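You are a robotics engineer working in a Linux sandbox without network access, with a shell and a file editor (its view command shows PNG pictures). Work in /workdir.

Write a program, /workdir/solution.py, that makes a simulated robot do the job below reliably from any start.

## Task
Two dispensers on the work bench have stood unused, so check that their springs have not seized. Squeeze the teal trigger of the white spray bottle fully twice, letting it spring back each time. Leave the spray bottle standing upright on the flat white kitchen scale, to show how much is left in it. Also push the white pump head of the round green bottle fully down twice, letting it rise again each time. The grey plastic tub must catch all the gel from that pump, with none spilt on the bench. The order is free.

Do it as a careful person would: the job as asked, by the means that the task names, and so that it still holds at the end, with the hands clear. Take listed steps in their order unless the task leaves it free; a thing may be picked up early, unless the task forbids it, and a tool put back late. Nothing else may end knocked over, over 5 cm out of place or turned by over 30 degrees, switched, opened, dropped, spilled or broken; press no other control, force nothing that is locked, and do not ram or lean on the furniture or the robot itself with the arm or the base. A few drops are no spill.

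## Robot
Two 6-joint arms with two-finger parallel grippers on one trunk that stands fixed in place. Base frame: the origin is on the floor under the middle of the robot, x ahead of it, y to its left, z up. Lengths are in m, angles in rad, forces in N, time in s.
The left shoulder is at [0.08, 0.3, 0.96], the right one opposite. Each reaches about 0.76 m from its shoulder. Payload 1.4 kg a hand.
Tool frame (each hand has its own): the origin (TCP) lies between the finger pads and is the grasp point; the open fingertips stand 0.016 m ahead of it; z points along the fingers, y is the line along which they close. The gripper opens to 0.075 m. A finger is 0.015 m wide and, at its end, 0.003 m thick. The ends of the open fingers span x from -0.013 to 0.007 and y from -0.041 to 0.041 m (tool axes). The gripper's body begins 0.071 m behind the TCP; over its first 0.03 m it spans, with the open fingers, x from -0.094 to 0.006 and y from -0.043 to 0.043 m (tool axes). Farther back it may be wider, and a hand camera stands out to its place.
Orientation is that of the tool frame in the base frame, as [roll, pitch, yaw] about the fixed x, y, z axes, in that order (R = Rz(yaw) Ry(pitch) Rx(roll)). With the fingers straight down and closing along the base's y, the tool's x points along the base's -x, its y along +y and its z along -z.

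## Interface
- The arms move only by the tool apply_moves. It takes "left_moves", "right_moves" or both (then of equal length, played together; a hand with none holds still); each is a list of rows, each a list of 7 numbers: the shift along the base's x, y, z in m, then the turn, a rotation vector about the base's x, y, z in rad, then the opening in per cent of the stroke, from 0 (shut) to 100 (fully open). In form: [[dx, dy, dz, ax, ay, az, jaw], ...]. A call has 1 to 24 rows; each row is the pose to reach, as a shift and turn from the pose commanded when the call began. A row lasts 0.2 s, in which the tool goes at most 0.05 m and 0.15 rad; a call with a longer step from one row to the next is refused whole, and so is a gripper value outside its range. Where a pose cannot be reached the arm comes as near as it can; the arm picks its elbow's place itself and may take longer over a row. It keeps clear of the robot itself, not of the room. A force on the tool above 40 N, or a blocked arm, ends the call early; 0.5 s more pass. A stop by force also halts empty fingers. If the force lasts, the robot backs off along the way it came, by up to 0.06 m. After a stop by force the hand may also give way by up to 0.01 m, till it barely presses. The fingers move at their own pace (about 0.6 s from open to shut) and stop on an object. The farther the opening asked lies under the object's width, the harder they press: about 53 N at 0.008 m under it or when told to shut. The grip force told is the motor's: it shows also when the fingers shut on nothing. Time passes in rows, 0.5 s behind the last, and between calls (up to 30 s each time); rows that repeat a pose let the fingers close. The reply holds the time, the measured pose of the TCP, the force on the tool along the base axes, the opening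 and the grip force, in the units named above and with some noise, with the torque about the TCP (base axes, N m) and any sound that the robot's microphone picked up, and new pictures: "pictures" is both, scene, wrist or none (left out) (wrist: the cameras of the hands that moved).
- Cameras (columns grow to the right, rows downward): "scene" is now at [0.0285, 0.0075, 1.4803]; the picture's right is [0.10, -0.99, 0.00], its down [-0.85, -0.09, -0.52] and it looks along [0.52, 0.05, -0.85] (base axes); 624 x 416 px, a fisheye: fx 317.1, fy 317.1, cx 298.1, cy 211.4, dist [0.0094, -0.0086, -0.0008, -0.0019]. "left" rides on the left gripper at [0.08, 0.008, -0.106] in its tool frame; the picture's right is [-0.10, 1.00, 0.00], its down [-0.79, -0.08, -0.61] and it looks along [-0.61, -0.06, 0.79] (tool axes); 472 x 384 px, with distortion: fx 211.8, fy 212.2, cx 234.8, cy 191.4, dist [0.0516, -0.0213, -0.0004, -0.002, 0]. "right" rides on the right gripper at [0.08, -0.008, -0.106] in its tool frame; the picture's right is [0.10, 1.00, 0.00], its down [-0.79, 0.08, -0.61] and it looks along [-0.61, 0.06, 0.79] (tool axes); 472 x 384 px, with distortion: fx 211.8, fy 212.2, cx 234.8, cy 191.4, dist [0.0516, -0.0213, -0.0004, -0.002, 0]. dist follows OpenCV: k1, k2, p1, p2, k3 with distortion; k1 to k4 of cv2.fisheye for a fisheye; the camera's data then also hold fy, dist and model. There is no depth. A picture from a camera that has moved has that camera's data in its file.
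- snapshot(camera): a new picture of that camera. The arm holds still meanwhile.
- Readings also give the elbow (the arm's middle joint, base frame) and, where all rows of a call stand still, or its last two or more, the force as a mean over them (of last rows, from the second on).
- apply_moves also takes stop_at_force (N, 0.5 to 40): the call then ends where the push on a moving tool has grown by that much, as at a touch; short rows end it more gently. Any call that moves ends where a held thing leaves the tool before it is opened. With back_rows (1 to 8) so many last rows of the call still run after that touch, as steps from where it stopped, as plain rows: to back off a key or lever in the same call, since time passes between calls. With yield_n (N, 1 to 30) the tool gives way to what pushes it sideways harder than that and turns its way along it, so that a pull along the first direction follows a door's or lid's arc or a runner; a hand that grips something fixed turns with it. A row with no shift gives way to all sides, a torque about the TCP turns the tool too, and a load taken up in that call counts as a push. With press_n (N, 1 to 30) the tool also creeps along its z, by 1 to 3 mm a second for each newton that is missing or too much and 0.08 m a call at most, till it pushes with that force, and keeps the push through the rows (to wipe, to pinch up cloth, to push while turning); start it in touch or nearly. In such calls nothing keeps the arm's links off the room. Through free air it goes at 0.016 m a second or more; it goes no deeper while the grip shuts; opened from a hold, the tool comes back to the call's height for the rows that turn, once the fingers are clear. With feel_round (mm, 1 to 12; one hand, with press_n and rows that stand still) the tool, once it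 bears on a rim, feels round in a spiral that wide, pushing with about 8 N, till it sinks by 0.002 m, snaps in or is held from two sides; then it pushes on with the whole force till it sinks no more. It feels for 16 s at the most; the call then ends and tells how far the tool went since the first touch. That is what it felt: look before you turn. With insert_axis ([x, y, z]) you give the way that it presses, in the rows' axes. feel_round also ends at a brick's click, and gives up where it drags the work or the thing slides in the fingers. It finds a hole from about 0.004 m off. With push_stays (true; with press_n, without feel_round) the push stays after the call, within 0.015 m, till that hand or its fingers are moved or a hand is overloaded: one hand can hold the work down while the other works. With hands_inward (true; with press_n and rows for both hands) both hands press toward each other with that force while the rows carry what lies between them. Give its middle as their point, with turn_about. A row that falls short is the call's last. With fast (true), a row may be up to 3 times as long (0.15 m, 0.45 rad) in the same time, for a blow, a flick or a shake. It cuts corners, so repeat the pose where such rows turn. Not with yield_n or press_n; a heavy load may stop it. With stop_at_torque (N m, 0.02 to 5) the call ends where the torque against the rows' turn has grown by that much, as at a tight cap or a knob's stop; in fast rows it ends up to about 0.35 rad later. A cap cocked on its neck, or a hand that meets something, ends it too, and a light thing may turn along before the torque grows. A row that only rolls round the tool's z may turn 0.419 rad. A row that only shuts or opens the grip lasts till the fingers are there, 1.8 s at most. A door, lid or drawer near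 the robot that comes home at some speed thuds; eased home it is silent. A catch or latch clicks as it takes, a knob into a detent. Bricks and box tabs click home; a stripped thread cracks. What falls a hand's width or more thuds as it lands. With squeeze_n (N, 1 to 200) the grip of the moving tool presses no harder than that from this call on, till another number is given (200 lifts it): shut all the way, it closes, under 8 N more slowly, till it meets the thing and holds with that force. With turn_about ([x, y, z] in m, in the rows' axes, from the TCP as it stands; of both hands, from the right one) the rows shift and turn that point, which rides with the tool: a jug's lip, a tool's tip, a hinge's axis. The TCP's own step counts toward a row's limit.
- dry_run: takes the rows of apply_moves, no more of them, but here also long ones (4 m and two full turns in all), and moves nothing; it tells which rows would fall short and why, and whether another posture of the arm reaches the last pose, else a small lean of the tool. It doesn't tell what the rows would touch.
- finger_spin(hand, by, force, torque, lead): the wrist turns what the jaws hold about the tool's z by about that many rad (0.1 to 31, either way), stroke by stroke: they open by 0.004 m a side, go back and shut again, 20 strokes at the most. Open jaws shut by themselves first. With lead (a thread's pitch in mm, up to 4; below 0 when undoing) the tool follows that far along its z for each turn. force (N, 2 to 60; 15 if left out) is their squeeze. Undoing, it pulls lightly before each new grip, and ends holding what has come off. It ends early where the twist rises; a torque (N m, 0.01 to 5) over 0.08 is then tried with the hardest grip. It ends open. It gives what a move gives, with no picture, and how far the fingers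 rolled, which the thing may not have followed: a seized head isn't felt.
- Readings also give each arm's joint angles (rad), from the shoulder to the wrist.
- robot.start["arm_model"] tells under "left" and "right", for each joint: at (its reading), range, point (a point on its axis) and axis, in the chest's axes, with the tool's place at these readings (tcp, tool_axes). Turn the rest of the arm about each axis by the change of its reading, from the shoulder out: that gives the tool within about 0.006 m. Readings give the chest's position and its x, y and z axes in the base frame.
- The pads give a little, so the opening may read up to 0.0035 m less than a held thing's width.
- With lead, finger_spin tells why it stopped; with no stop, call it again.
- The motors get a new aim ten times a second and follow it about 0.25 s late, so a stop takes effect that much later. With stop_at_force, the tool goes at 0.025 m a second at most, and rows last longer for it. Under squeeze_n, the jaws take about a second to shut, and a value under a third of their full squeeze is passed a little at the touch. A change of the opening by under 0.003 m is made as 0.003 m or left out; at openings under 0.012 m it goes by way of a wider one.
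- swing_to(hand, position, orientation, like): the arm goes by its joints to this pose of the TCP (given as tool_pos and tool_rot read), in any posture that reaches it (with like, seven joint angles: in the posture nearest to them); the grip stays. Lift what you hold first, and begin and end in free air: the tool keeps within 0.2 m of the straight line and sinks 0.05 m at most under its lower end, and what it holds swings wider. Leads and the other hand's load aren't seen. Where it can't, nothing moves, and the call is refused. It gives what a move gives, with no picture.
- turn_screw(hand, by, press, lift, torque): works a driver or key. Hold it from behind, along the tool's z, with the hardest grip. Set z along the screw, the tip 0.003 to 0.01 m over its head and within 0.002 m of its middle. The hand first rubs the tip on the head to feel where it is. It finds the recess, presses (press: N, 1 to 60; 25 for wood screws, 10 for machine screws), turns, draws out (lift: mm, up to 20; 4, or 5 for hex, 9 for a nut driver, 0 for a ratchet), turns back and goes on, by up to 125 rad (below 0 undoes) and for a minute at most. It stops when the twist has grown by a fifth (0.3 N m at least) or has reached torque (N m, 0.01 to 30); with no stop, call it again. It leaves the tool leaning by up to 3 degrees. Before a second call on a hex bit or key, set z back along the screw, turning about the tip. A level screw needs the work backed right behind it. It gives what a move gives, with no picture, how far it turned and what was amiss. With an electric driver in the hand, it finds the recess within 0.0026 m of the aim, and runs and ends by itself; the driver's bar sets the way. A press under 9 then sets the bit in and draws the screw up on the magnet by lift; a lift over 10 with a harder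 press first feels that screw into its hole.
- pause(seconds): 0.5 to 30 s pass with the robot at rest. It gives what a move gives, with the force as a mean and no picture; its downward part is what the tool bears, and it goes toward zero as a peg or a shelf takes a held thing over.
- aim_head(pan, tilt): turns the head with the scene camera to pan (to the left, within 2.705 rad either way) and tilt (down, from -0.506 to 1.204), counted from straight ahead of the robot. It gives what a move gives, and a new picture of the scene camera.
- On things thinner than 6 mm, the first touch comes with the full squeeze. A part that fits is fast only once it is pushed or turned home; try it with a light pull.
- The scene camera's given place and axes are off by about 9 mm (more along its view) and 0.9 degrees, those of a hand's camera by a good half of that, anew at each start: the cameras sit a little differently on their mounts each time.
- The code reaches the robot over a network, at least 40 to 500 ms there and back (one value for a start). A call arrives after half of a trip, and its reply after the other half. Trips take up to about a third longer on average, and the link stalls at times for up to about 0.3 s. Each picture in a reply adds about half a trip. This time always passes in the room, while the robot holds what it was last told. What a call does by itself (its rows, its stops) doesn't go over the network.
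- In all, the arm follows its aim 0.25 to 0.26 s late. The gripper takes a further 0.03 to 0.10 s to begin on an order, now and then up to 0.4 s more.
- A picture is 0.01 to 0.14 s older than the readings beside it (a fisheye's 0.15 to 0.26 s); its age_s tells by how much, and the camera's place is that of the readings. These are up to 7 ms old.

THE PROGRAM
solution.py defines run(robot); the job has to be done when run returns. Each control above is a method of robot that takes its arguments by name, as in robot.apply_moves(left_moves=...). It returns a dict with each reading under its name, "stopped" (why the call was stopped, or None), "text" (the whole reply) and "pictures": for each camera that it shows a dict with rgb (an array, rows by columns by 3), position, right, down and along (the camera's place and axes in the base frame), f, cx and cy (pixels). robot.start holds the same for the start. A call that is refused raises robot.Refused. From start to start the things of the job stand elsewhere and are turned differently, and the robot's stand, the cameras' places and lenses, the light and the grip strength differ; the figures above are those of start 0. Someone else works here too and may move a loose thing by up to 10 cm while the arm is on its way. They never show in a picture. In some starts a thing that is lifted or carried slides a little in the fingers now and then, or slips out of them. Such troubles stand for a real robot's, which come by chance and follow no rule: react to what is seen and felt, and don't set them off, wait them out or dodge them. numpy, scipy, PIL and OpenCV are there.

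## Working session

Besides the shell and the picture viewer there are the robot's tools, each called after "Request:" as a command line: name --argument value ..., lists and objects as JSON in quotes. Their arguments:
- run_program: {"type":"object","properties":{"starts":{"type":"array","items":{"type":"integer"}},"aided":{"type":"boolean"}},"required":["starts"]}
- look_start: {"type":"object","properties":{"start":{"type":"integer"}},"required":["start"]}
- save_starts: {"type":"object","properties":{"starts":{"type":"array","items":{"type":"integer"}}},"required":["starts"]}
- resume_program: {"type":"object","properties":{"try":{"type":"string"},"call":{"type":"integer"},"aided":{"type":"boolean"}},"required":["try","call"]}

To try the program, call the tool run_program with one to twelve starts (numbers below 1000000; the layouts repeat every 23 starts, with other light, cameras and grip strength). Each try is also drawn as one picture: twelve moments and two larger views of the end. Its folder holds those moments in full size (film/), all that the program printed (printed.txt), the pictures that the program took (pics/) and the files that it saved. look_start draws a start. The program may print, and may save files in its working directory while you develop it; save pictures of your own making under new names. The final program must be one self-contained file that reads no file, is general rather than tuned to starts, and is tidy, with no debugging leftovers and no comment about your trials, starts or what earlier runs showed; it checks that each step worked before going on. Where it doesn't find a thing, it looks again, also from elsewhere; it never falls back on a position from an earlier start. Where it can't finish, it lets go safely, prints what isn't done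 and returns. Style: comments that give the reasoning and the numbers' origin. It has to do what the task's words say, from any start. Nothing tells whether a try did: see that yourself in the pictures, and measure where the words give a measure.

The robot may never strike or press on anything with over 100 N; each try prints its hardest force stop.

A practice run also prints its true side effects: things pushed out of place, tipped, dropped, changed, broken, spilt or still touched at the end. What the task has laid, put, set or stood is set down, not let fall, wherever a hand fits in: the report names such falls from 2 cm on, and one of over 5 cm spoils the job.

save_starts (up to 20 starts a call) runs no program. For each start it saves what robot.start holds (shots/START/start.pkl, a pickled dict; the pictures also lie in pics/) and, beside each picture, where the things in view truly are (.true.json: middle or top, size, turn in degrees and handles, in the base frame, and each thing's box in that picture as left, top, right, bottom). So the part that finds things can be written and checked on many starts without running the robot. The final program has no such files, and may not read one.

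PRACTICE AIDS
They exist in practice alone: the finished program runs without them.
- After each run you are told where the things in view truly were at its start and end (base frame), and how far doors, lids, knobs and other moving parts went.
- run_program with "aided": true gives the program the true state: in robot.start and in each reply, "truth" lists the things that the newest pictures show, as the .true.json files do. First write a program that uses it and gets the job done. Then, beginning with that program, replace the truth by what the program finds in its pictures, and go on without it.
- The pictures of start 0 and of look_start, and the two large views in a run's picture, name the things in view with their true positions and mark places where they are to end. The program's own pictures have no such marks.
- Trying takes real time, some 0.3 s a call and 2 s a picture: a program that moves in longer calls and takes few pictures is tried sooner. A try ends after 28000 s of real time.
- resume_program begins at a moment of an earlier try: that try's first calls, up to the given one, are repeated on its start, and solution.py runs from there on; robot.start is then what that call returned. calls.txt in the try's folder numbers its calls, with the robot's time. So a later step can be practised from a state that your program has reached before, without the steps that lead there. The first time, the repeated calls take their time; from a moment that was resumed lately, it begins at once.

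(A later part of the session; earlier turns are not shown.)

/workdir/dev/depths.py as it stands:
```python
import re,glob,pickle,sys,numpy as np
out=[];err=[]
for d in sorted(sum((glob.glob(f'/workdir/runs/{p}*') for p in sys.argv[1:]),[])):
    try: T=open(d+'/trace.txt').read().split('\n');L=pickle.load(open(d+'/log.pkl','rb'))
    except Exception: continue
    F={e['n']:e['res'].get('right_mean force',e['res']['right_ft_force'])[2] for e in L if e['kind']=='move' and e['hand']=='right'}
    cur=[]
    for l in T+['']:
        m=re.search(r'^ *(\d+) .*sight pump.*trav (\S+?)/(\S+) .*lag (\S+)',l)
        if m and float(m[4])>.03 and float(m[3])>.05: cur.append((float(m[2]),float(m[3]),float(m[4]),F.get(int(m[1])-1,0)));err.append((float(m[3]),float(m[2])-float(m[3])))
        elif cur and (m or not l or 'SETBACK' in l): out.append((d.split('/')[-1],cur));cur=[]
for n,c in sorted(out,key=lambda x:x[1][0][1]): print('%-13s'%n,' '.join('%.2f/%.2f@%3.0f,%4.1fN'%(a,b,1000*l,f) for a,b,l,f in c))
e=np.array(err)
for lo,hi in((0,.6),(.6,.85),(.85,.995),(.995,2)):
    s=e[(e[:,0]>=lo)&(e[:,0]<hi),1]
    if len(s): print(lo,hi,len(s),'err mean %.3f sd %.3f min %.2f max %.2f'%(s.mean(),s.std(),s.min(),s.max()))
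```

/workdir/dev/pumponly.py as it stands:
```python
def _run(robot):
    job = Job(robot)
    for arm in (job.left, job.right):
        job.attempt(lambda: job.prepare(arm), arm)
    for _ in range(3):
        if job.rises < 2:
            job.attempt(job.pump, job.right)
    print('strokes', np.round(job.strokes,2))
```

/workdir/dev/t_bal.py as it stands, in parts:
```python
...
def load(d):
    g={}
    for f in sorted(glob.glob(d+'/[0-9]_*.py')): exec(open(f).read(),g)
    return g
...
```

View /workdir/runs/061_start500/film.png

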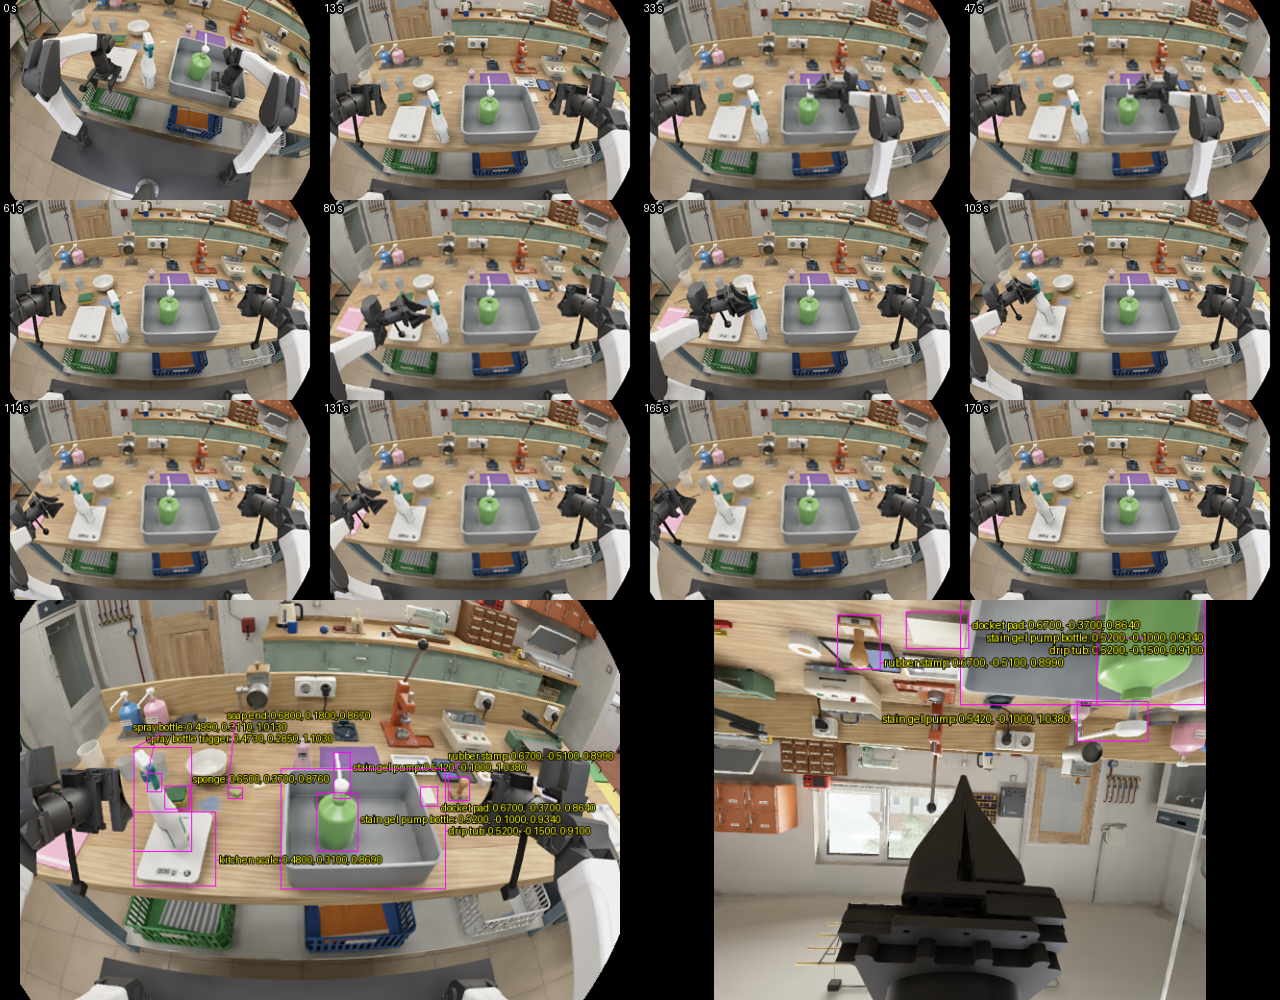

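Request:
run_program --starts '[507,508,509,510,511,512,513,514,515,516,517]'

```text
start 507: the program ran to its end; ended at 297 s after 185 calls; force stops 0; side effects: none; picture: runs/062_start507/film.png
truly, at the start (base frame, m): spray bottle middle [0.511, 0.033, 0.995], turned 171.0 degrees; kitchen scale pan top [0.598, 0.26, 0.878], turned -90.0 degrees; stain gel pump middle [0.642, -0.15, 1.038], slid to -0.0 (shut 0.0, open 0.013); kitchen scale middle [0.58, 0.26, 0.869], turned -90.0 degrees; drip tub middle [0.62, -0.2, 0.91], turned 90.0 degrees; stain gel pump bottle middle [0.62, -0.15, 0.934], turned 90.0 degrees; sponge middle [0.75, 0.32, 0.876]; soap end middle [0.78, 0.13, 0.867], turned 60.0 degrees; face cloth middle [0.58, 0.679, 0.863], its own corners [[0.671, 0.572, 0.863], [0.688, 0.768, 0.863], [0.492, 0.783, 0.863], [0.472, 0.59, 0.864]], 100% lying open
truly, at the end (base frame, m): spray bottle trigger middle [0.615, 0.228, 1.103], turned to -0.0 degrees (shut 0.0, open 20.0); spray bottle middle [0.601, 0.262, 1.013], turned 113.0 degrees; kitchen scale pan top [0.598, 0.26, 0.878], turned -90.0 degrees; stain gel pump middle [0.641, -0.151, 1.038], slid to -0.0 (shut 0.0, open 0.013); kitchen scale middle [0.58, 0.26, 0.869], turned -90.0 degrees; drip tub middle [0.62, -0.2, 0.91], turned 90.0 degrees; stain gel pump bottle middle [0.619, -0.15, 0.934], turned 89.0 degrees
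truly, parts that move: stain gel pump slides from 0 (shut) to 13 (open) mm: -0 at the start, -0 to 13 on the way, -0 at the end; spray bottle trigger turns from 0 (shut) to 20 (open) degrees: -0 at the start, -0 to 20 on the way, -0 at the end; bobble remover switch turns from 0 (shut) to 50 (open) degrees: -0 at the start, -0 to -0 on the way, -0 at the end
setback: the spray bottle slides in the fingers
setback: the spray bottle slides in the fingers
done

start 508: the program ran to its end; ended at 186 s after 131 calls; force stops 0; side effects: none; picture: runs/062_start508/film.png
truly, at the start (base frame, m): spray bottle trigger middle [0.6, 0.067, 1.085], turned to -0.0 degrees (shut 0.0, open 20.0); spray bottle middle [0.582, 0.099, 0.995], turned 119.0 degrees; kitchen scale pan top [0.498, 0.26, 0.878], turned -90.0 degrees; stain gel pump middle [0.542, -0.15, 1.038], slid to -0.0 (shut 0.0, open 0.013); drip tub middle [0.52, -0.2, 0.91], turned 90.0 degrees; kitchen scale middle [0.48, 0.26, 0.869], turned -90.0 degrees; stain gel pump bottle middle [0.52, -0.15, 0.934], turned 90.0 degrees; sponge middle [0.65, 0.32, 0.876]; rubber stamp middle [0.67, -0.56, 0.899], turned -90.0 degrees; face cloth middle [0.48, 0.679, 0.863], its own corners [[0.571, 0.572, 0.863], [0.588, 0.768, 0.863], [0.392, 0.783, 0.863], [0.372, 0.59, 0.864]], 100% lying open; button blank middle [0.795, -0.436, 0.868], turned 90.0 degrees; knitted wool mat middle [0.828, -0.228, 0.863], its own corners [[0.919, -0.325, 0.863], [0.911, -0.128, 0.863], [0.742, -0.133, 0.863], [0.75, -0.33, 0.863]], 100% lying open; button blank dish middle [0.81, -0.44, 0.867], turned -90.0 degrees
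truly, at the end (base frame, m): spray bottle trigger middle [0.515, 0.226, 1.103], turned to -0.0 degrees (shut 0.0, open 20.0); spray bottle middle [0.496, 0.257, 1.013], turned 122.0 degrees; kitchen scale pan top [0.498, 0.26, 0.878], turned -90.0 degrees; stain gel pump middle [0.542, -0.15, 1.038], slid to -0.0 (shut 0.0, open 0.013); kitchen scale middle [0.48, 0.26, 0.869], turned -90.0 degrees; stain gel pump bottle middle [0.52, -0.15, 0.934], turned 90.0 degrees; drip tub middle [0.52, -0.2, 0.91], turned 90.0 degrees; sponge middle [0.65, 0.32, 0.876]; docket pad middle [0.67, -0.42, 0.864], turned -90.0 degrees; face cloth middle [0.48, 0.679, 0.863], its own corners [[0.571, 0.572, 0.863], [0.588, 0.768, 0.863], [0.392, 0.783, 0.863], [0.372, 0.59, 0.864]], 100% lying open
truly, parts that move: spray bottle trigger turns from 0 (shut) to 20 (open) degrees: -0 at the start, -0 to 20 on the way, -0 at the end; stain gel pump slides from 0 (shut) to 13 (open) mm: -0 at the start, -0 to 13 on the way, -0 at the end; kitchen scale tare button slides from 0 (shut) to 2 (open) mm: -0 at the start, -0 to -0 on the way, -0 at the end; bobble remover switch turns from 0 (shut) to 50 (open) degrees: -0 at the start, -0 to -0 on the way, -0 at the end; soap mill pusher lid turns from 0 (shut) to 100 (open) degrees: -0 at the start, -0 to -0 on the way, -0 at the end
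done

start 509: the program ran to its end; ended at 176 s after 110 calls; force stops 0; side effects: none; picture: runs/062_start509/film.png
truly, at the start (base frame, m): spray bottle trigger middle [0.506, 0.109, 1.085], turned to -0.0 degrees (shut 0.0, open 20.0); spray bottle middle [0.47, 0.119, 0.995], turned 163.0 degrees; kitchen scale pan top [0.548, 0.26, 0.878], turned -90.0 degrees; stain gel pump middle [0.592, -0.15, 1.038], slid to -0.0 (shut 0.0, open 0.013); kitchen scale middle [0.53, 0.26, 0.869], turned -90.0 degrees; drip tub middle [0.57, -0.2, 0.91], turned 90.0 degrees; sponge middle [0.7, 0.32, 0.876]; stain gel pump bottle middle [0.57, -0.15, 0.934], turned 90.0 degrees; soap end middle [0.73, 0.13, 0.867], turned 60.0 degrees; face cloth middle [0.53, 0.679, 0.863], its own corners [[0.621, 0.572, 0.863], [0.638, 0.768, 0.863], [0.442, 0.783, 0.863], [0.422, 0.59, 0.864]], 100% lying open; enamel bowl middle [0.82, 0.23, 0.888], turned 90.0 degrees; docket pad middle [0.72, -0.42, 0.864], turned -90.0 degrees; soap end middle [0.76, 0.06, 0.863], turned 110.0 degrees; dosing cup middle [0.82, 0.4, 0.898], turned -90.0 degrees
truly, at the end (base frame, m): spray bottle trigger middle [0.568, 0.227, 1.103], turned to -0.0 degrees (shut 0.0, open 20.0); spray bottle middle [0.549, 0.258, 1.013], turned 122.0 degrees; kitchen scale pan top [0.548, 0.26, 0.878], turned -90.0 degrees; stain gel pump middle [0.592, -0.15, 1.038], slid to -0.0 (shut 0.0, open 0.013); kitchen scale middle [0.53, 0.26, 0.869], turned -90.0 degrees; stain gel pump bottle middle [0.57, -0.15, 0.934], turned 90.0 degrees; drip tub middle [0.57, -0.2, 0.91], turned 90.0 degrees; sponge middle [0.7, 0.32, 0.876]
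truly, parts that move: spray bottle trigger turns from 0 (shut) to 20 (open) degrees: -0 at the start, -0 to 20 on the way, -0 at the end; stain gel pump slides from 0 (shut) to 13 (open) mm: -0 at the start, -0 to 13 on the way, -0 at the end; kitchen scale tare button slides from 0 (shut) to 2 (open) mm: -0 at the start, -0 to -0 on the way, -0 at the end; bobble remover switch turns from 0 (shut) to 50 (open) degrees: -0 at the start, -0 to -0 on the way, -0 at the end
done

start 510: the program ran to its end; ended at 148 s after 117 calls; force stops 0; side effects: none; picture: runs/062_start510/film.png
truly, at the start (base frame, m): spray bottle trigger middle [0.552, 0.019, 1.085], turned to -0.0 degrees (shut 0.0, open 20.0); spray bottle middle [0.532, 0.05, 0.995], turned 123.0 degrees; kitchen scale pan top [0.598, 0.21, 0.878], turned -90.0 degrees; stain gel pump middle [0.642, -0.2, 1.038], slid to -0.0 (shut 0.0, open 0.013); kitchen scale tare button middle [0.494, 0.155, 0.879], slid to -0.0 (shut 0.0, open 0.002); kitchen scale middle [0.58, 0.21, 0.869], turned -90.0 degrees; drip tub middle [0.62, -0.25, 0.91], turned 90.0 degrees; stain gel pump bottle middle [0.62, -0.2, 0.934], turned 90.0 degrees; sponge middle [0.75, 0.27, 0.876]; face cloth middle [0.58, 0.629, 0.863], its own corners [[0.671, 0.522, 0.863], [0.688, 0.718, 0.863], [0.492, 0.733, 0.863], [0.472, 0.54, 0.864]], 100% lying open; soap end middle [0.78, 0.08, 0.867], turned 60.0 degrees
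truly, at the end (base frame, m): spray bottle trigger middle [0.611, 0.177, 1.103], turned to -0.0 degrees (shut 0.0, open 20.0); spray bottle middle [0.597, 0.211, 1.013], turned 112.0 degrees; kitchen scale pan top [0.598, 0.21, 0.878], turned -90.0 degrees; stain gel pump middle [0.642, -0.2, 1.038], slid to -0.0 (shut 0.0, open 0.013); kitchen scale middle [0.58, 0.21, 0.869], turned -90.0 degrees; stain gel pump bottle middle [0.62, -0.2, 0.934], turned 90.0 degrees; drip tub middle [0.62, -0.25, 0.91], turned 90.0 degrees
truly, parts that move: spray bottle trigger turns from 0 (shut) to 20 (open) degrees: -0 at the start, -0 to 20 on the way, -0 at the end; stain gel pump slides from 0 (shut) to 13 (open) mm: -0 at the start, -0 to 13 on the way, -0 at the end; kitchen scale tare button slides from 0 (shut) to 2 (open) mm: -0 at the start, -0 to -0 on the way, -0 at the end; bobble remover switch turns from 0 (shut) to 50 (open) degrees: -0 at the start, -0 to -0 on the way, -0 at the end
done

start 511: the program ran to its end; ended at 171 s after 141 calls; force stops 0; side effects: none; picture: runs/062_start511/film.png
truly, at the start (base frame, m): spray bottle trigger middle [0.451, -0.029, 1.085], turned to -0.0 degrees (shut 0.0, open 20.0); spray bottle middle [0.448, 0.008, 0.995], turned 95.0 degrees; kitchen scale pan top [0.548, 0.21, 0.878], turned -90.0 degrees; stain gel pump middle [0.592, -0.2, 1.038], slid to -0.0 (shut 0.0, open 0.013); kitchen scale tare button middle [0.444, 0.155, 0.879], slid to -0.0 (shut 0.0, open 0.002); kitchen scale middle [0.53, 0.21, 0.869], turned -90.0 degrees; drip tub middle [0.57, -0.25, 0.91], turned 90.0 degrees; stain gel pump bottle middle [0.57, -0.2, 0.934], turned 90.0 degrees; sponge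 middle [0.7, 0.27, 0.876]; face cloth middle [0.53, 0.629, 0.863], its own corners [[0.621, 0.522, 0.863], [0.638, 0.718, 0.863], [0.442, 0.733, 0.863], [0.422, 0.54, 0.864]], 100% lying open; soap end middle [0.73, 0.08, 0.867], turned 60.0 degrees; dosing cup middle [0.82, 0.35, 0.898], turned -90.0 degrees; enamel bowl middle [0.82, 0.18, 0.888], turned 90.0 degrees; stirring paddle middle [0.72, 0.6, 0.865], turned 110.0 degrees; docket pad middle [0.72, -0.47, 0.864], turned -90.0 degrees
truly, at the end (base frame, m): spray bottle trigger middle [0.566, 0.181, 1.103], turned to -0.0 degrees (shut 0.0, open 20.0); spray bottle middle [0.549, 0.213, 1.013], turned 119.0 degrees; kitchen scale pan top [0.548, 0.21, 0.878], turned -90.0 degrees; stain gel pump middle [0.592, -0.2, 1.038], slid to -0.0 (shut 0.0, open 0.013); kitchen scale middle [0.53, 0.21, 0.869], turned -90.0 degrees; stain gel pump bottle middle [0.57, -0.2, 0.934], turned 90.0 degrees; drip tub middle [0.57, -0.25, 0.91], turned 90.0 degrees; sponge middle [0.7, 0.27, 0.876]; face cloth middle [0.53, 0.629, 0.863], its own corners [[0.621, 0.522, 0.863], [0.638, 0.718, 0.863], [0.442, 0.733, 0.863], [0.422, 0.54, 0.864]], 100% lying open
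truly, parts that move: spray bottle trigger turns from 0 (shut) to 20 (open) degrees: -0 at the start, -0 to 20 on the way, -0 at the end; stain gel pump slides from 0 (shut) to 13 (open) mm: -0 at the start, -0 to 13 on the way, -0 at the end; kitchen scale tare button slides from 0 (shut) to 2 (open) mm: -0 at the start, -0 to -0 on the way, -0 at the end; bobble remover switch turns from 0 (shut) to 50 (open) degrees: -0 at the start, -0 to -0 on the way, -0 at the end
done

start 512: the program ran to its end; ended at 287 s after 209 calls; force stops 0; side effects: none; picture: runs/062_start512/film.png
truly, at the start (base frame, m): spray bottle trigger middle [0.55, 0.01, 1.085], turned to -0.0 degrees (shut 0.0, open 20.0); spray bottle middle [0.563, 0.045, 0.995], turned 69.0 degrees; kitchen scale pan top [0.548, 0.26, 0.878], turned -90.0 degrees; stain gel pump middle [0.592, -0.15, 1.038], slid to -0.0 (shut 0.0, open 0.013); kitchen scale tare button middle [0.444, 0.205, 0.879], slid to -0.0 (shut 0.0, open 0.002); kitchen scale middle [0.53, 0.26, 0.869], turned -90.0 degrees; drip tub middle [0.57, -0.2, 0.91], turned 90.0 degrees; sponge middle [0.7, 0.32, 0.876]; stain gel pump bottle middle [0.57, -0.15, 0.934], turned 90.0 degrees; soap end middle [0.73, 0.13, 0.867], turned 60.0 degrees; enamel bowl middle [0.82, 0.23, 0.888], turned 90.0 degrees; docket pad middle [0.72, -0.42, 0.864], turned -90.0 degrees; dosing cup middle [0.82, 0.4, 0.898], turned -90.0 degrees
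truly, at the end (base frame, m): spray bottle trigger middle [0.525, 0.299, 1.103], turned to -0.0 degrees (shut 0.0, open 20.0); spray bottle middle [0.544, 0.267, 1.013], turned -59.0 degrees; kitchen scale pan top [0.548, 0.26, 0.878], turned -90.0 degrees; stain gel pump middle [0.592, -0.15, 1.038], slid to -0.0 (shut 0.0, open 0.013); kitchen scale middle [0.53, 0.26, 0.869], turned -90.0 degrees; stain gel pump bottle middle [0.57, -0.15, 0.934], turned 90.0 degrees; drip tub middle [0.57, -0.2, 0.91], turned 90.0 degrees; sponge middle [0.7, 0.32, 0.876]
truly, parts that move: spray bottle trigger turns from 0 (shut) to 20 (open) degrees: -0 at the start, -0 to 20 on the way, -0 at the end; stain gel pump slides from 0 (shut) to 13 (open) mm: -0 at the start, -0 to 13 on the way, -0 at the end; kitchen scale tare button slides from 0 (shut) to 2 (open) mm: -0 at the start, -0 to -0 on the way, -0 at the end; bobble remover switch turns from 0 (shut) to 50 (open) degrees: -0 at the start, -0 to -0 on the way, -0 at the end
setback: the spray bottle slides in the fingers
setback: the spray bottle slides in the fingers
done

start 513: the program ran to its end; ended at 159 s after 131 calls; force stops 0; side effects: none; picture: runs/062_start513/film.png
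truly, at the start (base frame, m): spray bottle middle [0.533, 0.075, 0.995], turned 175.0 degrees; stain gel pump middle [0.592, -0.1, 1.038], slid to -0.0 (shut 0.0, open 0.013); kitchen scale tare button middle [0.444, 0.255, 0.879], slid to -0.0 (shut 0.0, open 0.002); kitchen scale middle [0.53, 0.31, 0.869], turned -90.0 degrees; drip tub middle [0.57, -0.15, 0.91], turned 90.0 degrees; sponge middle [0.7, 0.37, 0.876]; stain gel pump bottle middle [0.57, -0.1, 0.934], turned 90.0 degrees; soap end middle [0.73, 0.18, 0.867], turned 60.0 degrees; docket pad middle [0.72, -0.37, 0.864], turned -90.0 degrees; enamel bowl middle [0.82, 0.28, 0.888], turned 90.0 degrees; dosing cup middle [0.82, 0.45, 0.898], turned -90.0 degrees
truly, at the end (base frame, m): spray bottle trigger middle [0.565, 0.281, 1.103], turned to -0.0 degrees (shut 0.0, open 20.0); spray bottle middle [0.543, 0.311, 1.013], turned 126.0 degrees; kitchen scale pan top [0.548, 0.31, 0.878], turned -90.0 degrees; stain gel pump middle [0.592, -0.1, 1.038], slid to -0.0 (shut 0.0, open 0.013); kitchen scale middle [0.53, 0.31, 0.869], turned -90.0 degrees; drip tub middle [0.57, -0.15, 0.91], turned 90.0 degrees; stain gel pump bottle middle [0.57, -0.1, 0.934], turned 90.0 degrees; sponge middle [0.7, 0.37, 0.876]
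truly, parts that move: stain gel pump slides from 0 (shut) to 13 (open) mm: -0 at the start, -0 to 12.9 on the way, -0 at the end; kitchen scale tare button slides from 0 (shut) to 2 (open) mm: -0 at the start, -0 to -0 on the way, -0 at the end; spray bottle trigger turns from 0 (shut) to 20 (open) degrees: -0 at the start, -0 to 20 on the way, -0 at the end; bobble remover switch turns from 0 (shut) to 50 (open) degrees: -0 at the start, -0 to -0 on the way, -0 at the end
setback: the right arm was stopped: stopped in row 1 (right hand): the arm was blocked (hand on something outside); the commanded pose is now the measured one
setback: the right arm was stopped: stopped in row 4 (right hand): the arm was blocked (hand on something outside); the commanded pose is now the measured one
not done: the pump was seen fully down 1 of 2 times

start 514: the program ran to its end; ended at 205 s after 128 calls; force stops 0; side effects: none; picture: runs/062_start514/film.png
truly, at the start (base frame, m): spray bottle trigger middle [0.657, 0.065, 1.085], turned to -0.0 degrees (shut 0.0, open 20.0); spray bottle middle [0.634, 0.093, 0.995], turned 130.0 degrees; kitchen scale pan top [0.548, 0.26, 0.878], turned -90.0 degrees; stain gel pump middle [0.592, -0.15, 1.038], slid to -0.0 (shut 0.0, open 0.013); kitchen scale middle [0.53, 0.26, 0.869], turned -90.0 degrees; drip tub middle [0.57, -0.2, 0.91], turned 90.0 degrees; sponge middle [0.7, 0.32, 0.876]; stain gel pump bottle middle [0.57, -0.15, 0.934], turned 90.0 degrees; face cloth middle [0.53, 0.679, 0.863], its own corners [[0.621, 0.572, 0.863], [0.638, 0.768, 0.863], [0.442, 0.783, 0.863], [0.422, 0.59, 0.864]], 100% lying open; enamel bowl middle [0.82, 0.23, 0.888], turned 90.0 degrees; docket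 pad middle [0.72, -0.42, 0.864], turned -90.0 degrees; dosing cup middle [0.82, 0.4, 0.898], turned -90.0 degrees
truly, at the end (base frame, m): spray bottle trigger middle [0.564, 0.23, 1.103], turned to -0.0 degrees (shut 0.0, open 20.0); spray bottle middle [0.546, 0.262, 1.013], turned 119.0 degrees; kitchen scale pan top [0.548, 0.26, 0.878], turned -90.0 degrees; stain gel pump middle [0.592, -0.15, 1.038], slid to -0.0 (shut 0.0, open 0.013); kitchen scale middle [0.53, 0.26, 0.869], turned -90.0 degrees; stain gel pump bottle middle [0.57, -0.15, 0.934], turned 90.0 degrees; drip tub middle [0.57, -0.2, 0.91], turned 90.0 degrees; sponge middle [0.7, 0.32, 0.876]
truly, parts that move: spray bottle trigger turns from 0 (shut) to 20 (open) degrees: -0 at the start, -0 to 20 on the way, -0 at the end; stain gel pump slides from 0 (shut) to 13 (open) mm: -0 at the start, -0 to 13 on the way, -0 at the end; kitchen scale tare button slides from 0 (shut) to 2 (open) mm: -0 at the start, -0 to -0 on the way, -0 at the end; bobble remover switch turns from 0 (shut) to 50 (open) degrees: -0 at the start, -0 to -0 on the way, -0 at the end; soap mill pusher lid turns from 0 (shut) to 100 (open) degrees: -0 at the start, -0 to -0 on the way, -0 at the end
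done

start 515: the program ran to its end; ended at 240 s after 175 calls; force stops 0; side effects: none; picture: runs/062_start515/film.png
truly, at the start (base frame, m): spray bottle trigger middle [0.649, 0.017, 1.085], turned to -0.0 degrees (shut 0.0, open 20.0); spray bottle middle [0.622, 0.042, 0.995], turned 137.0 degrees; kitchen scale pan top [0.598, 0.21, 0.878], turned -90.0 degrees; stain gel pump middle [0.642, -0.2, 1.038], slid to -0.0 (shut 0.0, open 0.013); kitchen scale middle [0.58, 0.21, 0.869], turned -90.0 degrees; drip tub middle [0.62, -0.25, 0.91], turned 90.0 degrees; stain gel pump bottle middle [0.62, -0.2, 0.934], turned 90.0 degrees; sponge middle [0.75, 0.27, 0.876]; face cloth middle [0.58, 0.629, 0.863], its own corners [[0.671, 0.522, 0.863], [0.688, 0.718, 0.863], [0.492, 0.733, 0.863], [0.472, 0.54, 0.864]], 100% lying open
truly, at the end (base frame, m): spray bottle trigger middle [0.609, 0.175, 1.103], turned to -0.0 degrees (shut 0.0, open 20.0); spray bottle middle [0.597, 0.21, 1.013], turned 110.0 degrees; kitchen scale pan top [0.598, 0.21, 0.878], turned -90.0 degrees; stain gel pump middle [0.642, -0.2, 1.038], slid to -0.0 (shut 0.0, open 0.013); stain gel pump bottle middle [0.62, -0.2, 0.934], turned 90.0 degrees; drip tub middle [0.62, -0.25, 0.91], turned 90.0 degrees; kitchen scale middle [0.58, 0.21, 0.869], turned -90.0 degrees
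truly, parts that move: spray bottle trigger turns from 0 (shut) to 20 (open) degrees: -0 at the start, -0 to 20 on the way, -0 at the end; stain gel pump slides from 0 (shut) to 13 (open) mm: -0 at the start, -0 to 13 on the way, -0 at the end; kitchen scale tare button slides from 0 (shut) to 2 (open) mm: -0 at the start, -0 to -0 on the way, -0 at the end; bobble remover switch turns from 0 (shut) to 50 (open) degrees: -0 at the start, -0 to -0 on the way, -0 at the end
setback: the right arm was stopped: stopped in row 1 (right hand): the arm was blocked (hand on something outside); the commanded pose is now the measured one
setback: the right arm was blocked and has given up its push
setback: the spray bottle slides in the fingers
setback: the spray bottle slides in the fingers
not done: the pump was seen fully down 1 of 2 times

start 516: the program ran to its end; ended at 178 s after 131 calls; force stops 0; side effects: none; picture: runs/062_start516/film.png
truly, at the start (base frame, m): spray bottle trigger middle [0.416, 0.002, 1.085], turned to -0.0 degrees (shut 0.0, open 20.0); spray bottle middle [0.445, 0.024, 0.995], turned 38.0 degrees; kitchen scale pan top [0.498, 0.21, 0.878], turned -90.0 degrees; stain gel pump middle [0.542, -0.2, 1.038], slid to -0.0 (shut 0.0, open 0.013); kitchen scale tare button middle [0.394, 0.155, 0.879], slid to -0.0 (shut 0.0, open 0.002); kitchen scale middle [0.48, 0.21, 0.869], turned -90.0 degrees; sponge middle [0.65, 0.27, 0.876]; drip tub middle [0.52, -0.25, 0.91], turned 90.0 degrees; stain gel pump bottle middle [0.52, -0.2, 0.934], turned 90.0 degrees; face cloth middle [0.48, 0.629, 0.863], its own corners [[0.571, 0.522, 0.863], [0.588, 0.718, 0.863], [0.392, 0.733, 0.863], [0.372, 0.54, 0.864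]], 100% lying open
truly, at the end (base frame, m): spray bottle trigger middle [0.474, 0.205, 1.103], turned to -0.0 degrees (shut 0.0, open 20.0); spray bottle middle [0.509, 0.216, 1.013], turned 18.0 degrees; stain gel pump middle [0.542, -0.2, 1.038], slid to -0.0 (shut 0.0, open 0.013); stain gel pump bottle middle [0.52, -0.2, 0.934], turned 90.0 degrees; kitchen scale middle [0.48, 0.21, 0.869], turned -90.0 degrees; drip tub middle [0.52, -0.25, 0.91], turned 90.0 degrees; sponge middle [0.65, 0.27, 0.876]; face cloth middle [0.48, 0.629, 0.863], its own corners [[0.571, 0.522, 0.863], [0.588, 0.718, 0.863], [0.392, 0.733, 0.863], [0.372, 0.54, 0.864]], 100% lying open; docket pad middle [0.67, -0.47, 0.864], turned -90.0 degrees
truly, parts that move: spray bottle trigger turns from 0 (shut) to 20 (open) degrees: -0 at the start, -0 to 20 on the way, -0 at the end; stain gel pump slides from 0 (shut) to 13 (open) mm: -0 at the start, -0 to 13 on the way, -0 at the end; kitchen scale tare button slides from 0 (shut) to 2 (open) mm: -0 at the start, -0 to -0 on the way, -0 at the end; bobble remover switch turns from 0 (shut) to 50 (open) degrees: -0 at the start, -0 to -0 on the way, -0 at the end
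done

start 517: the program ran to its end; ended at 215 s after 132 calls; force stops 0; side effects: none; picture: runs/062_start517/film.png
truly, at the start (base frame, m): spray bottle trigger middle [0.485, 0.066, 1.085], turned to -0.0 degrees (shut 0.0, open 20.0); spray bottle middle [0.483, 0.103, 0.995], turned 92.0 degrees; kitchen scale pan top [0.598, 0.26, 0.878], turned -90.0 degrees; stain gel pump middle [0.642, -0.15, 1.038], slid to -0.0 (shut 0.0, open 0.013); kitchen scale middle [0.58, 0.26, 0.869], turned -90.0 degrees; drip tub middle [0.62, -0.2, 0.91], turned 90.0 degrees; stain gel pump bottle middle [0.62, -0.15, 0.934], turned 90.0 degrees; sponge middle [0.75, 0.32, 0.876]; face cloth middle [0.58, 0.679, 0.863], its own corners [[0.671, 0.572, 0.863], [0.688, 0.768, 0.863], [0.492, 0.783, 0.863], [0.472, 0.59, 0.864]], 100% lying open
truly, at the end (base frame, m): spray bottle trigger middle [0.575, 0.249, 1.103], turned to -0.0 degrees (shut 0.0, open 20.0); spray bottle middle [0.608, 0.265, 1.013], turned 26.0 degrees; stain gel pump middle [0.642, -0.15, 1.038], slid to -0.0 (shut 0.0, open 0.013); kitchen scale middle [0.58, 0.26, 0.869], turned -90.0 degrees; stain gel pump bottle middle [0.62, -0.15, 0.934], turned 90.0 degrees; drip tub middle [0.62, -0.2, 0.91], turned 90.0 degrees
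truly, parts that move: spray bottle trigger turns from 0 (shut) to 20 (open) degrees: -0 at the start, -0 to 20 on the way, -0 at the end; stain gel pump slides from 0 (shut) to 13 (open) mm: -0 at the start, -0 to 13 on the way, -0 at the end; kitchen scale tare button slides from 0 (shut) to 2 (open) mm: -0 at the start, -0 to -0 on the way, -0 at the end; bobble remover switch turns from 0 (shut) to 50 (open) degrees: -0 at the start, -0 to -0 on the way, -0 at the end
done
```

```bash
cd /workdir && ls runs/062_start513 runs/062_start513/pics | head -80; sed -n 10,62p runs/062_start513/calls.txt | cut -c1-260
```

```text
runs/062_start513:
calls.txt
film
film.png
pics
printed.txt
solution.py

runs/062_start513/pics:
000_left.json
000_left.png
000_right.json
000_right.png
000_scene.json
000_scene.png
003_left.json
003_left.png
009_right.json
009_right.png
013_scene.json
013_scene.png
014_scene.json
014_scene.png
019_right.json
019_right.png
022_right.json
022_right.png
023_scene.json
023_scene.png
025_right.json
025_right.png
027_right.json
027_right.png
030_right.json
030_right.png
035_right.json
035_right.png
039_right.json
039_right.png
041_right.json
041_right.png
042_scene.json
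042_scene.png
044_right.json
044_right.png
046_right.json
046_right.png
052_right.json
052_right.png
055_right.json
055_right.png
063_scene.json
063_scene.png
064_scene.json
064_scene.png
068_left.json
068_left.png
071_left.json
071_left.png
074_left.json
074_left.png
077_left.json
077_left.png
082_scene.json
082_scene.png
085_scene.json
085_scene.png
087_scene.json
087_scene.png
089_scene.json
089_scene.png
091_scene.json
091_scene.png
093_scene.json
093_scene.png
095_scene.json
095_scene.png
098_scene.json
098_scene.png
106_scene.json
10 12.9 s apply_moves
11 14.2 s aim_head
12 14.3 s snapshot
13 23.4 s apply_moves
14 24.1 s apply_moves
15 24.9 s apply_moves
16 25.0 s snapshot
17 27.2 s apply_moves
18 28.0 s apply_moves
19 28.1 s snapshot
20 28.5 s snapshot
21 30.7 s apply_moves
22 30.7 s snapshot
23 32.9 s apply_moves
24 33.0 s snapshot
25 34.5 s apply_moves
26 34.6 s snapshot
27 36.0 s apply_moves
28 36.9 s apply_moves
29 37.9 s apply_moves
30 38.7 s apply_moves
31 38.8 s snapshot
32 39.9 s apply_moves
33 40.8 s apply_moves
34 40.9 s snapshot
35 42.0 s apply_moves
36 42.1 s snapshot
37 42.6 s snapshot
38 44.7 s apply_moves
39 44.8 s snapshot
40 46.9 s apply_moves
41 47.0 s snapshot
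42 48.9 s apply_moves
43 49.9 s apply_moves
44 50.9 s apply_moves
45 51.6 s apply_moves
46 51.7 s snapshot
47 52.9 s apply_moves
48 53.7 s apply_moves
49 53.7 s snapshot
50 55.0 s apply_moves
51 56.2 s apply_moves
52 61.6 s apply_moves
53 62.7 s apply_moves
54 63.5 s apply_moves
55 64.6 s aim_head
56 64.7 s snapshot
57 71.7 s apply_moves
58 72.5 s apply_moves
59 72.5 s snapshot
60 75.7 s apply_moves
61 76.5 s apply_moves
62 76.6 s snapshot
```

```bash
cd /workdir && sed -n 10,58p runs/062_start515/calls.txt | cut -c1-260; cat src/[0-9]_*.py dev/dbg.py dev/pumponly.py > solution.py
```

```text
10 22.8 s apply_moves
11 22.9 s snapshot
12 25.2 s apply_moves
13 25.4 s snapshot
14 26.0 s snapshot
15 28.2 s apply_moves
16 28.4 s snapshot
17 30.7 s apply_moves
18 30.8 s snapshot
19 32.5 s apply_moves
20 32.7 s snapshot
21 34.1 s apply_moves
22 35.4 s apply_moves
23 36.4 s apply_moves
24 37.3 s apply_moves
25 37.5 s snapshot
26 38.8 s apply_moves
27 39.6 s apply_moves
28 39.8 s snapshot
29 41.1 s apply_moves
30 41.3 s snapshot
31 41.8 s snapshot
32 44.1 s apply_moves
33 44.3 s snapshot
34 46.6 s apply_moves
35 46.8 s snapshot
36 48.7 s apply_moves
37 49.3 s snapshot
38 51.0 s apply_moves
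39 52.1 s apply_moves
40 52.9 s apply_moves
41 53.1 s snapshot
42 54.4 s apply_moves
43 55.4 s apply_moves
44 55.6 s snapshot
45 56.9 s apply_moves
46 57.0 s snapshot
47 58.3 s apply_moves
48 59.4 s apply_moves
49 64.2 s apply_moves
50 65.1 s apply_moves
51 66.3 s aim_head
52 66.5 s snapshot
53 73.7 s apply_moves
54 74.5 s apply_moves
55 74.7 s snapshot
56 77.8 s apply_moves
57 78.7 s apply_moves
58 78.8 s snapshot
```

Request:
run_program --starts '[513,515]' --aided true

```text
start 513: the program ran to its end; ended at 64 s after 52 calls; force stops 0; side effects: none; picture: runs/063_start513/film.png
truly, at the start (base frame, m): spray bottle middle [0.533, 0.075, 0.995], turned 175.0 degrees; stain gel pump middle [0.592, -0.1, 1.038], slid to -0.0 (shut 0.0, open 0.013); kitchen scale tare button middle [0.444, 0.255, 0.879], slid to -0.0 (shut 0.0, open 0.002); kitchen scale middle [0.53, 0.31, 0.869], turned -90.0 degrees; drip tub middle [0.57, -0.15, 0.91], turned 90.0 degrees; sponge middle [0.7, 0.37, 0.876]; stain gel pump bottle middle [0.57, -0.1, 0.934], turned 90.0 degrees; soap end middle [0.73, 0.18, 0.867], turned 60.0 degrees; docket pad middle [0.72, -0.37, 0.864], turned -90.0 degrees; enamel bowl middle [0.82, 0.28, 0.888], turned 90.0 degrees; dosing cup middle [0.82, 0.45, 0.898], turned -90.0 degrees
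truly, at the end (base frame, m): spray bottle trigger middle [0.57, 0.072, 1.085], turned to -0.0 degrees (shut 0.0, open 20.0); spray bottle middle [0.533, 0.075, 0.995], turned 175.0 degrees; kitchen scale pan top [0.548, 0.31, 0.878], turned -90.0 degrees; stain gel pump middle [0.592, -0.1, 1.038], slid to -0.0 (shut 0.0, open 0.013); kitchen scale tare button middle [0.444, 0.255, 0.879], slid to -0.0 (shut 0.0, open 0.002); kitchen scale middle [0.53, 0.31, 0.869], turned -90.0 degrees; drip tub middle [0.57, -0.15, 0.91], turned 90.0 degrees; stain gel pump bottle middle [0.57, -0.1, 0.934], turned 90.0 degrees; sponge middle [0.7, 0.37, 0.876]
truly, parts that move: stain gel pump slides from 0 (shut) to 13 (open) mm: -0 at the start, -0 to 12.8 on the way, -0 at the end; kitchen scale tare button slides from 0 (shut) to 2 (open) mm: -0 at the start, -0 to -0 on the way, -0 at the end; spray bottle trigger turns from 0 (shut) to 20 (open) degrees: -0 at the start, -0 to -0 on the way, -0 at the end; bobble remover switch turns from 0 (shut) to 50 (open) degrees: -0 at the start, -0 to -0 on the way, -0 at the end
setback: the right arm was stopped: stopped in row 3 (right hand): the arm was blocked (hand on something outside); the commanded pose is now the measured one
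setback: the right arm was stopped: stopped in row 1 (right hand): the arm was blocked (hand on something outside); the commanded pose is now the measured one
strokes [0.93 0.97]

start 515: the program ran to its end; ended at 69 s after 53 calls; force stops 0; side effects: none; picture: runs/063_start515/film.png
truly, at the start (base frame, m): spray bottle trigger middle [0.649, 0.017, 1.085], turned to -0.0 degrees (shut 0.0, open 20.0); spray bottle middle [0.622, 0.042, 0.995], turned 137.0 degrees; kitchen scale pan top [0.598, 0.21, 0.878], turned -90.0 degrees; stain gel pump middle [0.642, -0.2, 1.038], slid to -0.0 (shut 0.0, open 0.013); kitchen scale middle [0.58, 0.21, 0.869], turned -90.0 degrees; drip tub middle [0.62, -0.25, 0.91], turned 90.0 degrees; stain gel pump bottle middle [0.62, -0.2, 0.934], turned 90.0 degrees; sponge middle [0.75, 0.27, 0.876]; face cloth middle [0.58, 0.629, 0.863], its own corners [[0.671, 0.522, 0.863], [0.688, 0.718, 0.863], [0.492, 0.733, 0.863], [0.472, 0.54, 0.864]], 100% lying open
truly, at the end (base frame, m): spray bottle trigger middle [0.649, 0.017, 1.085], turned to -0.0 degrees (shut 0.0, open 20.0); spray bottle middle [0.622, 0.042, 0.995], turned 137.0 degrees; kitchen scale pan top [0.598, 0.21, 0.878], turned -90.0 degrees; stain gel pump middle [0.642, -0.2, 1.038], slid to -0.0 (shut 0.0, open 0.013); kitchen scale tare button middle [0.494, 0.155, 0.879], slid to -0.0 (shut 0.0, open 0.002); stain gel pump bottle middle [0.62, -0.2, 0.934], turned 90.0 degrees; drip tub middle [0.62, -0.25, 0.91], turned 90.0 degrees; kitchen scale middle [0.58, 0.21, 0.869], turned -90.0 degrees
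truly, parts that move: spray bottle trigger turns from 0 (shut) to 20 (open) degrees: -0 at the start, -0 to -0 on the way, -0 at the end; stain gel pump slides from 0 (shut) to 13 (open) mm: -0 at the start, -0 to 13 on the way, -0 at the end; kitchen scale tare button slides from 0 (shut) to 2 (open) mm: -0 at the start, -0 to -0 on the way, -0 at the end; bobble remover switch turns from 0 (shut) to 50 (open) degrees: -0 at the start, -0 to -0 on the way, -0 at the end
setback: the right arm was stopped: stopped in row 1 (right hand): the arm was blocked (hand on something outside); the commanded pose is now the measured one
setback: the right arm was stopped: stopped in row 2 (right hand): the arm was blocked (hand on something outside); the commanded pose is now the measured one
strokes [0.99 0.99]
```

```bash
cd /workdir && python dev/depths.py 063; cat > dev/pushes.py <<'E'
import pickle,sys,glob,numpy as np,importlib.util
np.set_printoptions(suppress=True,linewidth=220,precision=3)
sp=importlib.util.spec_from_file_location('s','/workdir/tmp/solution_final5.py');S=importlib.util.module_from_spec(sp);sp.loader.exec_module(S)
for d in sorted(sum((glob.glob(f'/workdir/runs/{p}*') for p in sys.argv[1:]),[])):
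    print(d);L=pickle.load(open(d+'/log.pkl','rb'))
    for e in L:
        if e['kind']=='move' and e['hand']=='right':
            r=e['res'];F=np.array(r.get('right_mean force',r['right_ft_force']))
            if F[2]>7 or r['stopped']: print(e['n'],'t%.1f'%r['clock'],len(e['rows']),np.array(e['rows'][-1]),'pos',np.array(r['right_tool_pos']),'F',F,'q',np.array(r['right_joint angles']),(r['stopped'] or '')[:18])
        if e['kind']=='pic' and e['cam']=='right' and 'pose' in e and e['pose'][6]>.1: print('    pic',e['n'],'depth %.2f'%e['pose'][6],[round(t['now']/.013,3) for t in (e['truth']['things'] if isinstance(e['truth'],dict) else e['truth'] or []) if t['name']=='stain gel pump'],'p',e['p'])
E
python dev/pushes.py 063
```

```text
063_start513  0.39/0.42@ 61,11.4N 0.88/0.89@118,24.2N 0.97/0.98@132,27.0N
063_start515  0.44/0.43@ 60,11.3N 0.89/0.88@118,23.3N 0.99/1.00@133,26.8N
063_start513  0.43/0.44@ 60,12.9N 0.93/0.95@116,25.0N
063_start515  0.44/0.45@ 60,12.7N 0.92/0.94@116,24.7N 0.99/1.00@126,27.1N
0 0.6 4 err mean -0.010 sd 0.014 min -0.03 max 0.01
0.85 0.995 5 err mean -0.010 sd 0.011 min -0.02 max 0.01
0.995 2 2 err mean -0.010 sd 0.000 min -0.01 max -0.01
/workdir/runs/063_start513
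21 t31.1 7 [-0.     0.001 -0.09  -0.01   0.129  0.089  0.   ] pos [ 0.573 -0.108  1.042] F [-4.62  0.14 12.93] q [ 0.04   0.89   0.     1.248 -0.545  0.159  1.55 ] 
    pic 22 depth 0.43 [0.438] p [ 0.573 -0.109  1.042]
23 t33.4 6 [-0.01  -0.    -0.066 -0.018  0.137 -0.008  0.   ] pos [ 0.573 -0.108  1.032] F [-2.42  0.01 25.04] q [ 0.042  0.909  0.     1.255 -0.546  0.154  1.541] 
    pic 24 depth 0.93 [0.946] p [ 0.573 -0.108  1.031]
25 t35.5 3 [-0.003 -0.    -0.014 -0.004  0.032 -0.001  0.   ] pos [ 0.573 -0.107  1.047] F [-3.57 -0.18 27.34] q [ 0.042  0.894  0.     1.241 -0.595  0.15   1.578] stopped in row 3 (
34 t43.4 7 [ 0.006  0.    -0.096 -0.018  0.14   0.09   0.   ] pos [ 0.574 -0.108  1.043] F [-7.67 -0.21 11.41] q [ 0.042  0.897  0.     1.208 -0.438  0.143  1.494] 
    pic 35 depth 0.39 [0.415] p [ 0.574 -0.109  1.043]
36 t45.6 6 [-0.005 -0.    -0.067 -0.018  0.136 -0.012  0.   ] pos [ 0.574 -0.108  1.033] F [-3.94 -0.56 24.2 ] q [ 0.042  0.925  0.     1.208 -0.489  0.127  1.517] 
    pic 37 depth 0.88 [0.892] p [ 0.574 -0.109  1.033]
38 t47.5 4 [-0.004 -0.    -0.021 -0.007  0.047 -0.004  0.   ] pos [ 0.574 -0.108  1.026] F [-0.52 -0.53 26.98] q [ 0.042  0.944  0.     1.201 -0.492  0.119  1.52 ] 
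    pic 39 depth 0.97 [0.985] p [ 0.574 -0.109  1.026]
40 t49.0 3 [ 0.  0.  0.  0.  0.  0. 12.] pos [ 0.572 -0.108  1.053] F [-2.55 -0.48 27.02] q [ 0.042  0.906  0.     1.18  -0.496  0.112  1.545] stopped in row 1 (
/workdir/runs/063_start515
15 t28.5 7 [ 0.001 -0.002 -0.093  0.013  0.129  0.093  0.   ] pos [ 0.606 -0.212  1.048] F [-5.74  0.74 12.68] q [-0.154  0.922  0.     1.148 -0.438  0.131  1.471] 
    pic 16 depth 0.44 [0.454] p [ 0.606 -0.212  1.046]
17 t31.0 6 [-0.009  0.002 -0.068  0.008  0.135 -0.012  0.   ] pos [ 0.607 -0.212  1.035] F [-3.14  0.63 24.74] q [-0.154  0.939  0.     1.164 -0.466  0.133  1.471] 
    pic 18 depth 0.92 [0.938] p [ 0.606 -0.212  1.033]
19 t33.0 3 [-0.003  0.001 -0.015  0.001  0.033 -0.002  0.   ] pos [ 0.608 -0.212  1.03 ] F [ 0.08 -0.18 27.13] q [-0.154  0.951  0.     1.168 -0.485  0.133  1.48 ] 
    pic 20 depth 0.99 [1.0] p [ 0.607 -0.212  1.028]
21 t34.6 3 [ 0.  0.  0.  0.  0.  0. 12.] pos [ 0.604 -0.212  1.059] F [ 0.61 -0.77 27.2 ] q [-0.154  0.908  0.     1.161 -0.555  0.133  1.534] stopped in row 1 (
33 t45.8 7 [ 0.006 -0.    -0.096  0.011  0.13   0.087  0.   ] pos [ 0.609 -0.215  1.048] F [-5.34  0.81 11.3 ] q [-0.159  0.937  0.     1.115 -0.412  0.126  1.475] 
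    pic 34 depth 0.44 [0.431] p [ 0.609 -0.215  1.046]
35 t48.3 6 [-0.004  0.001 -0.068  0.01   0.134 -0.012  0.   ] pos [ 0.61  -0.216  1.038] F [-4.04  0.57 23.34] q [-0.159  0.963  0.     1.1   -0.407  0.113  1.459] 
    pic 36 depth 0.89 [0.885] p [ 0.61  -0.216  1.037]
37 t50.4 4 [-0.003  0.001 -0.021  0.003  0.044 -0.003  0.   ] pos [ 0.61  -0.216  1.033] F [-0.55 -0.27 26.76] q [-0.159  0.976  0.     1.101 -0.417  0.11   1.468] 
    pic 38 depth 0.99 [1.0] p [ 0.61  -0.216  1.031]
39 t52.1 3 [ 0.  0.  0.  0.  0.  0. 12.] pos [ 0.608 -0.215  1.058] F [-1.16  0.03 27.3 ] q [-0.159  0.941  0.     1.091 -0.468  0.106  1.511] stopped in row 2 (
```

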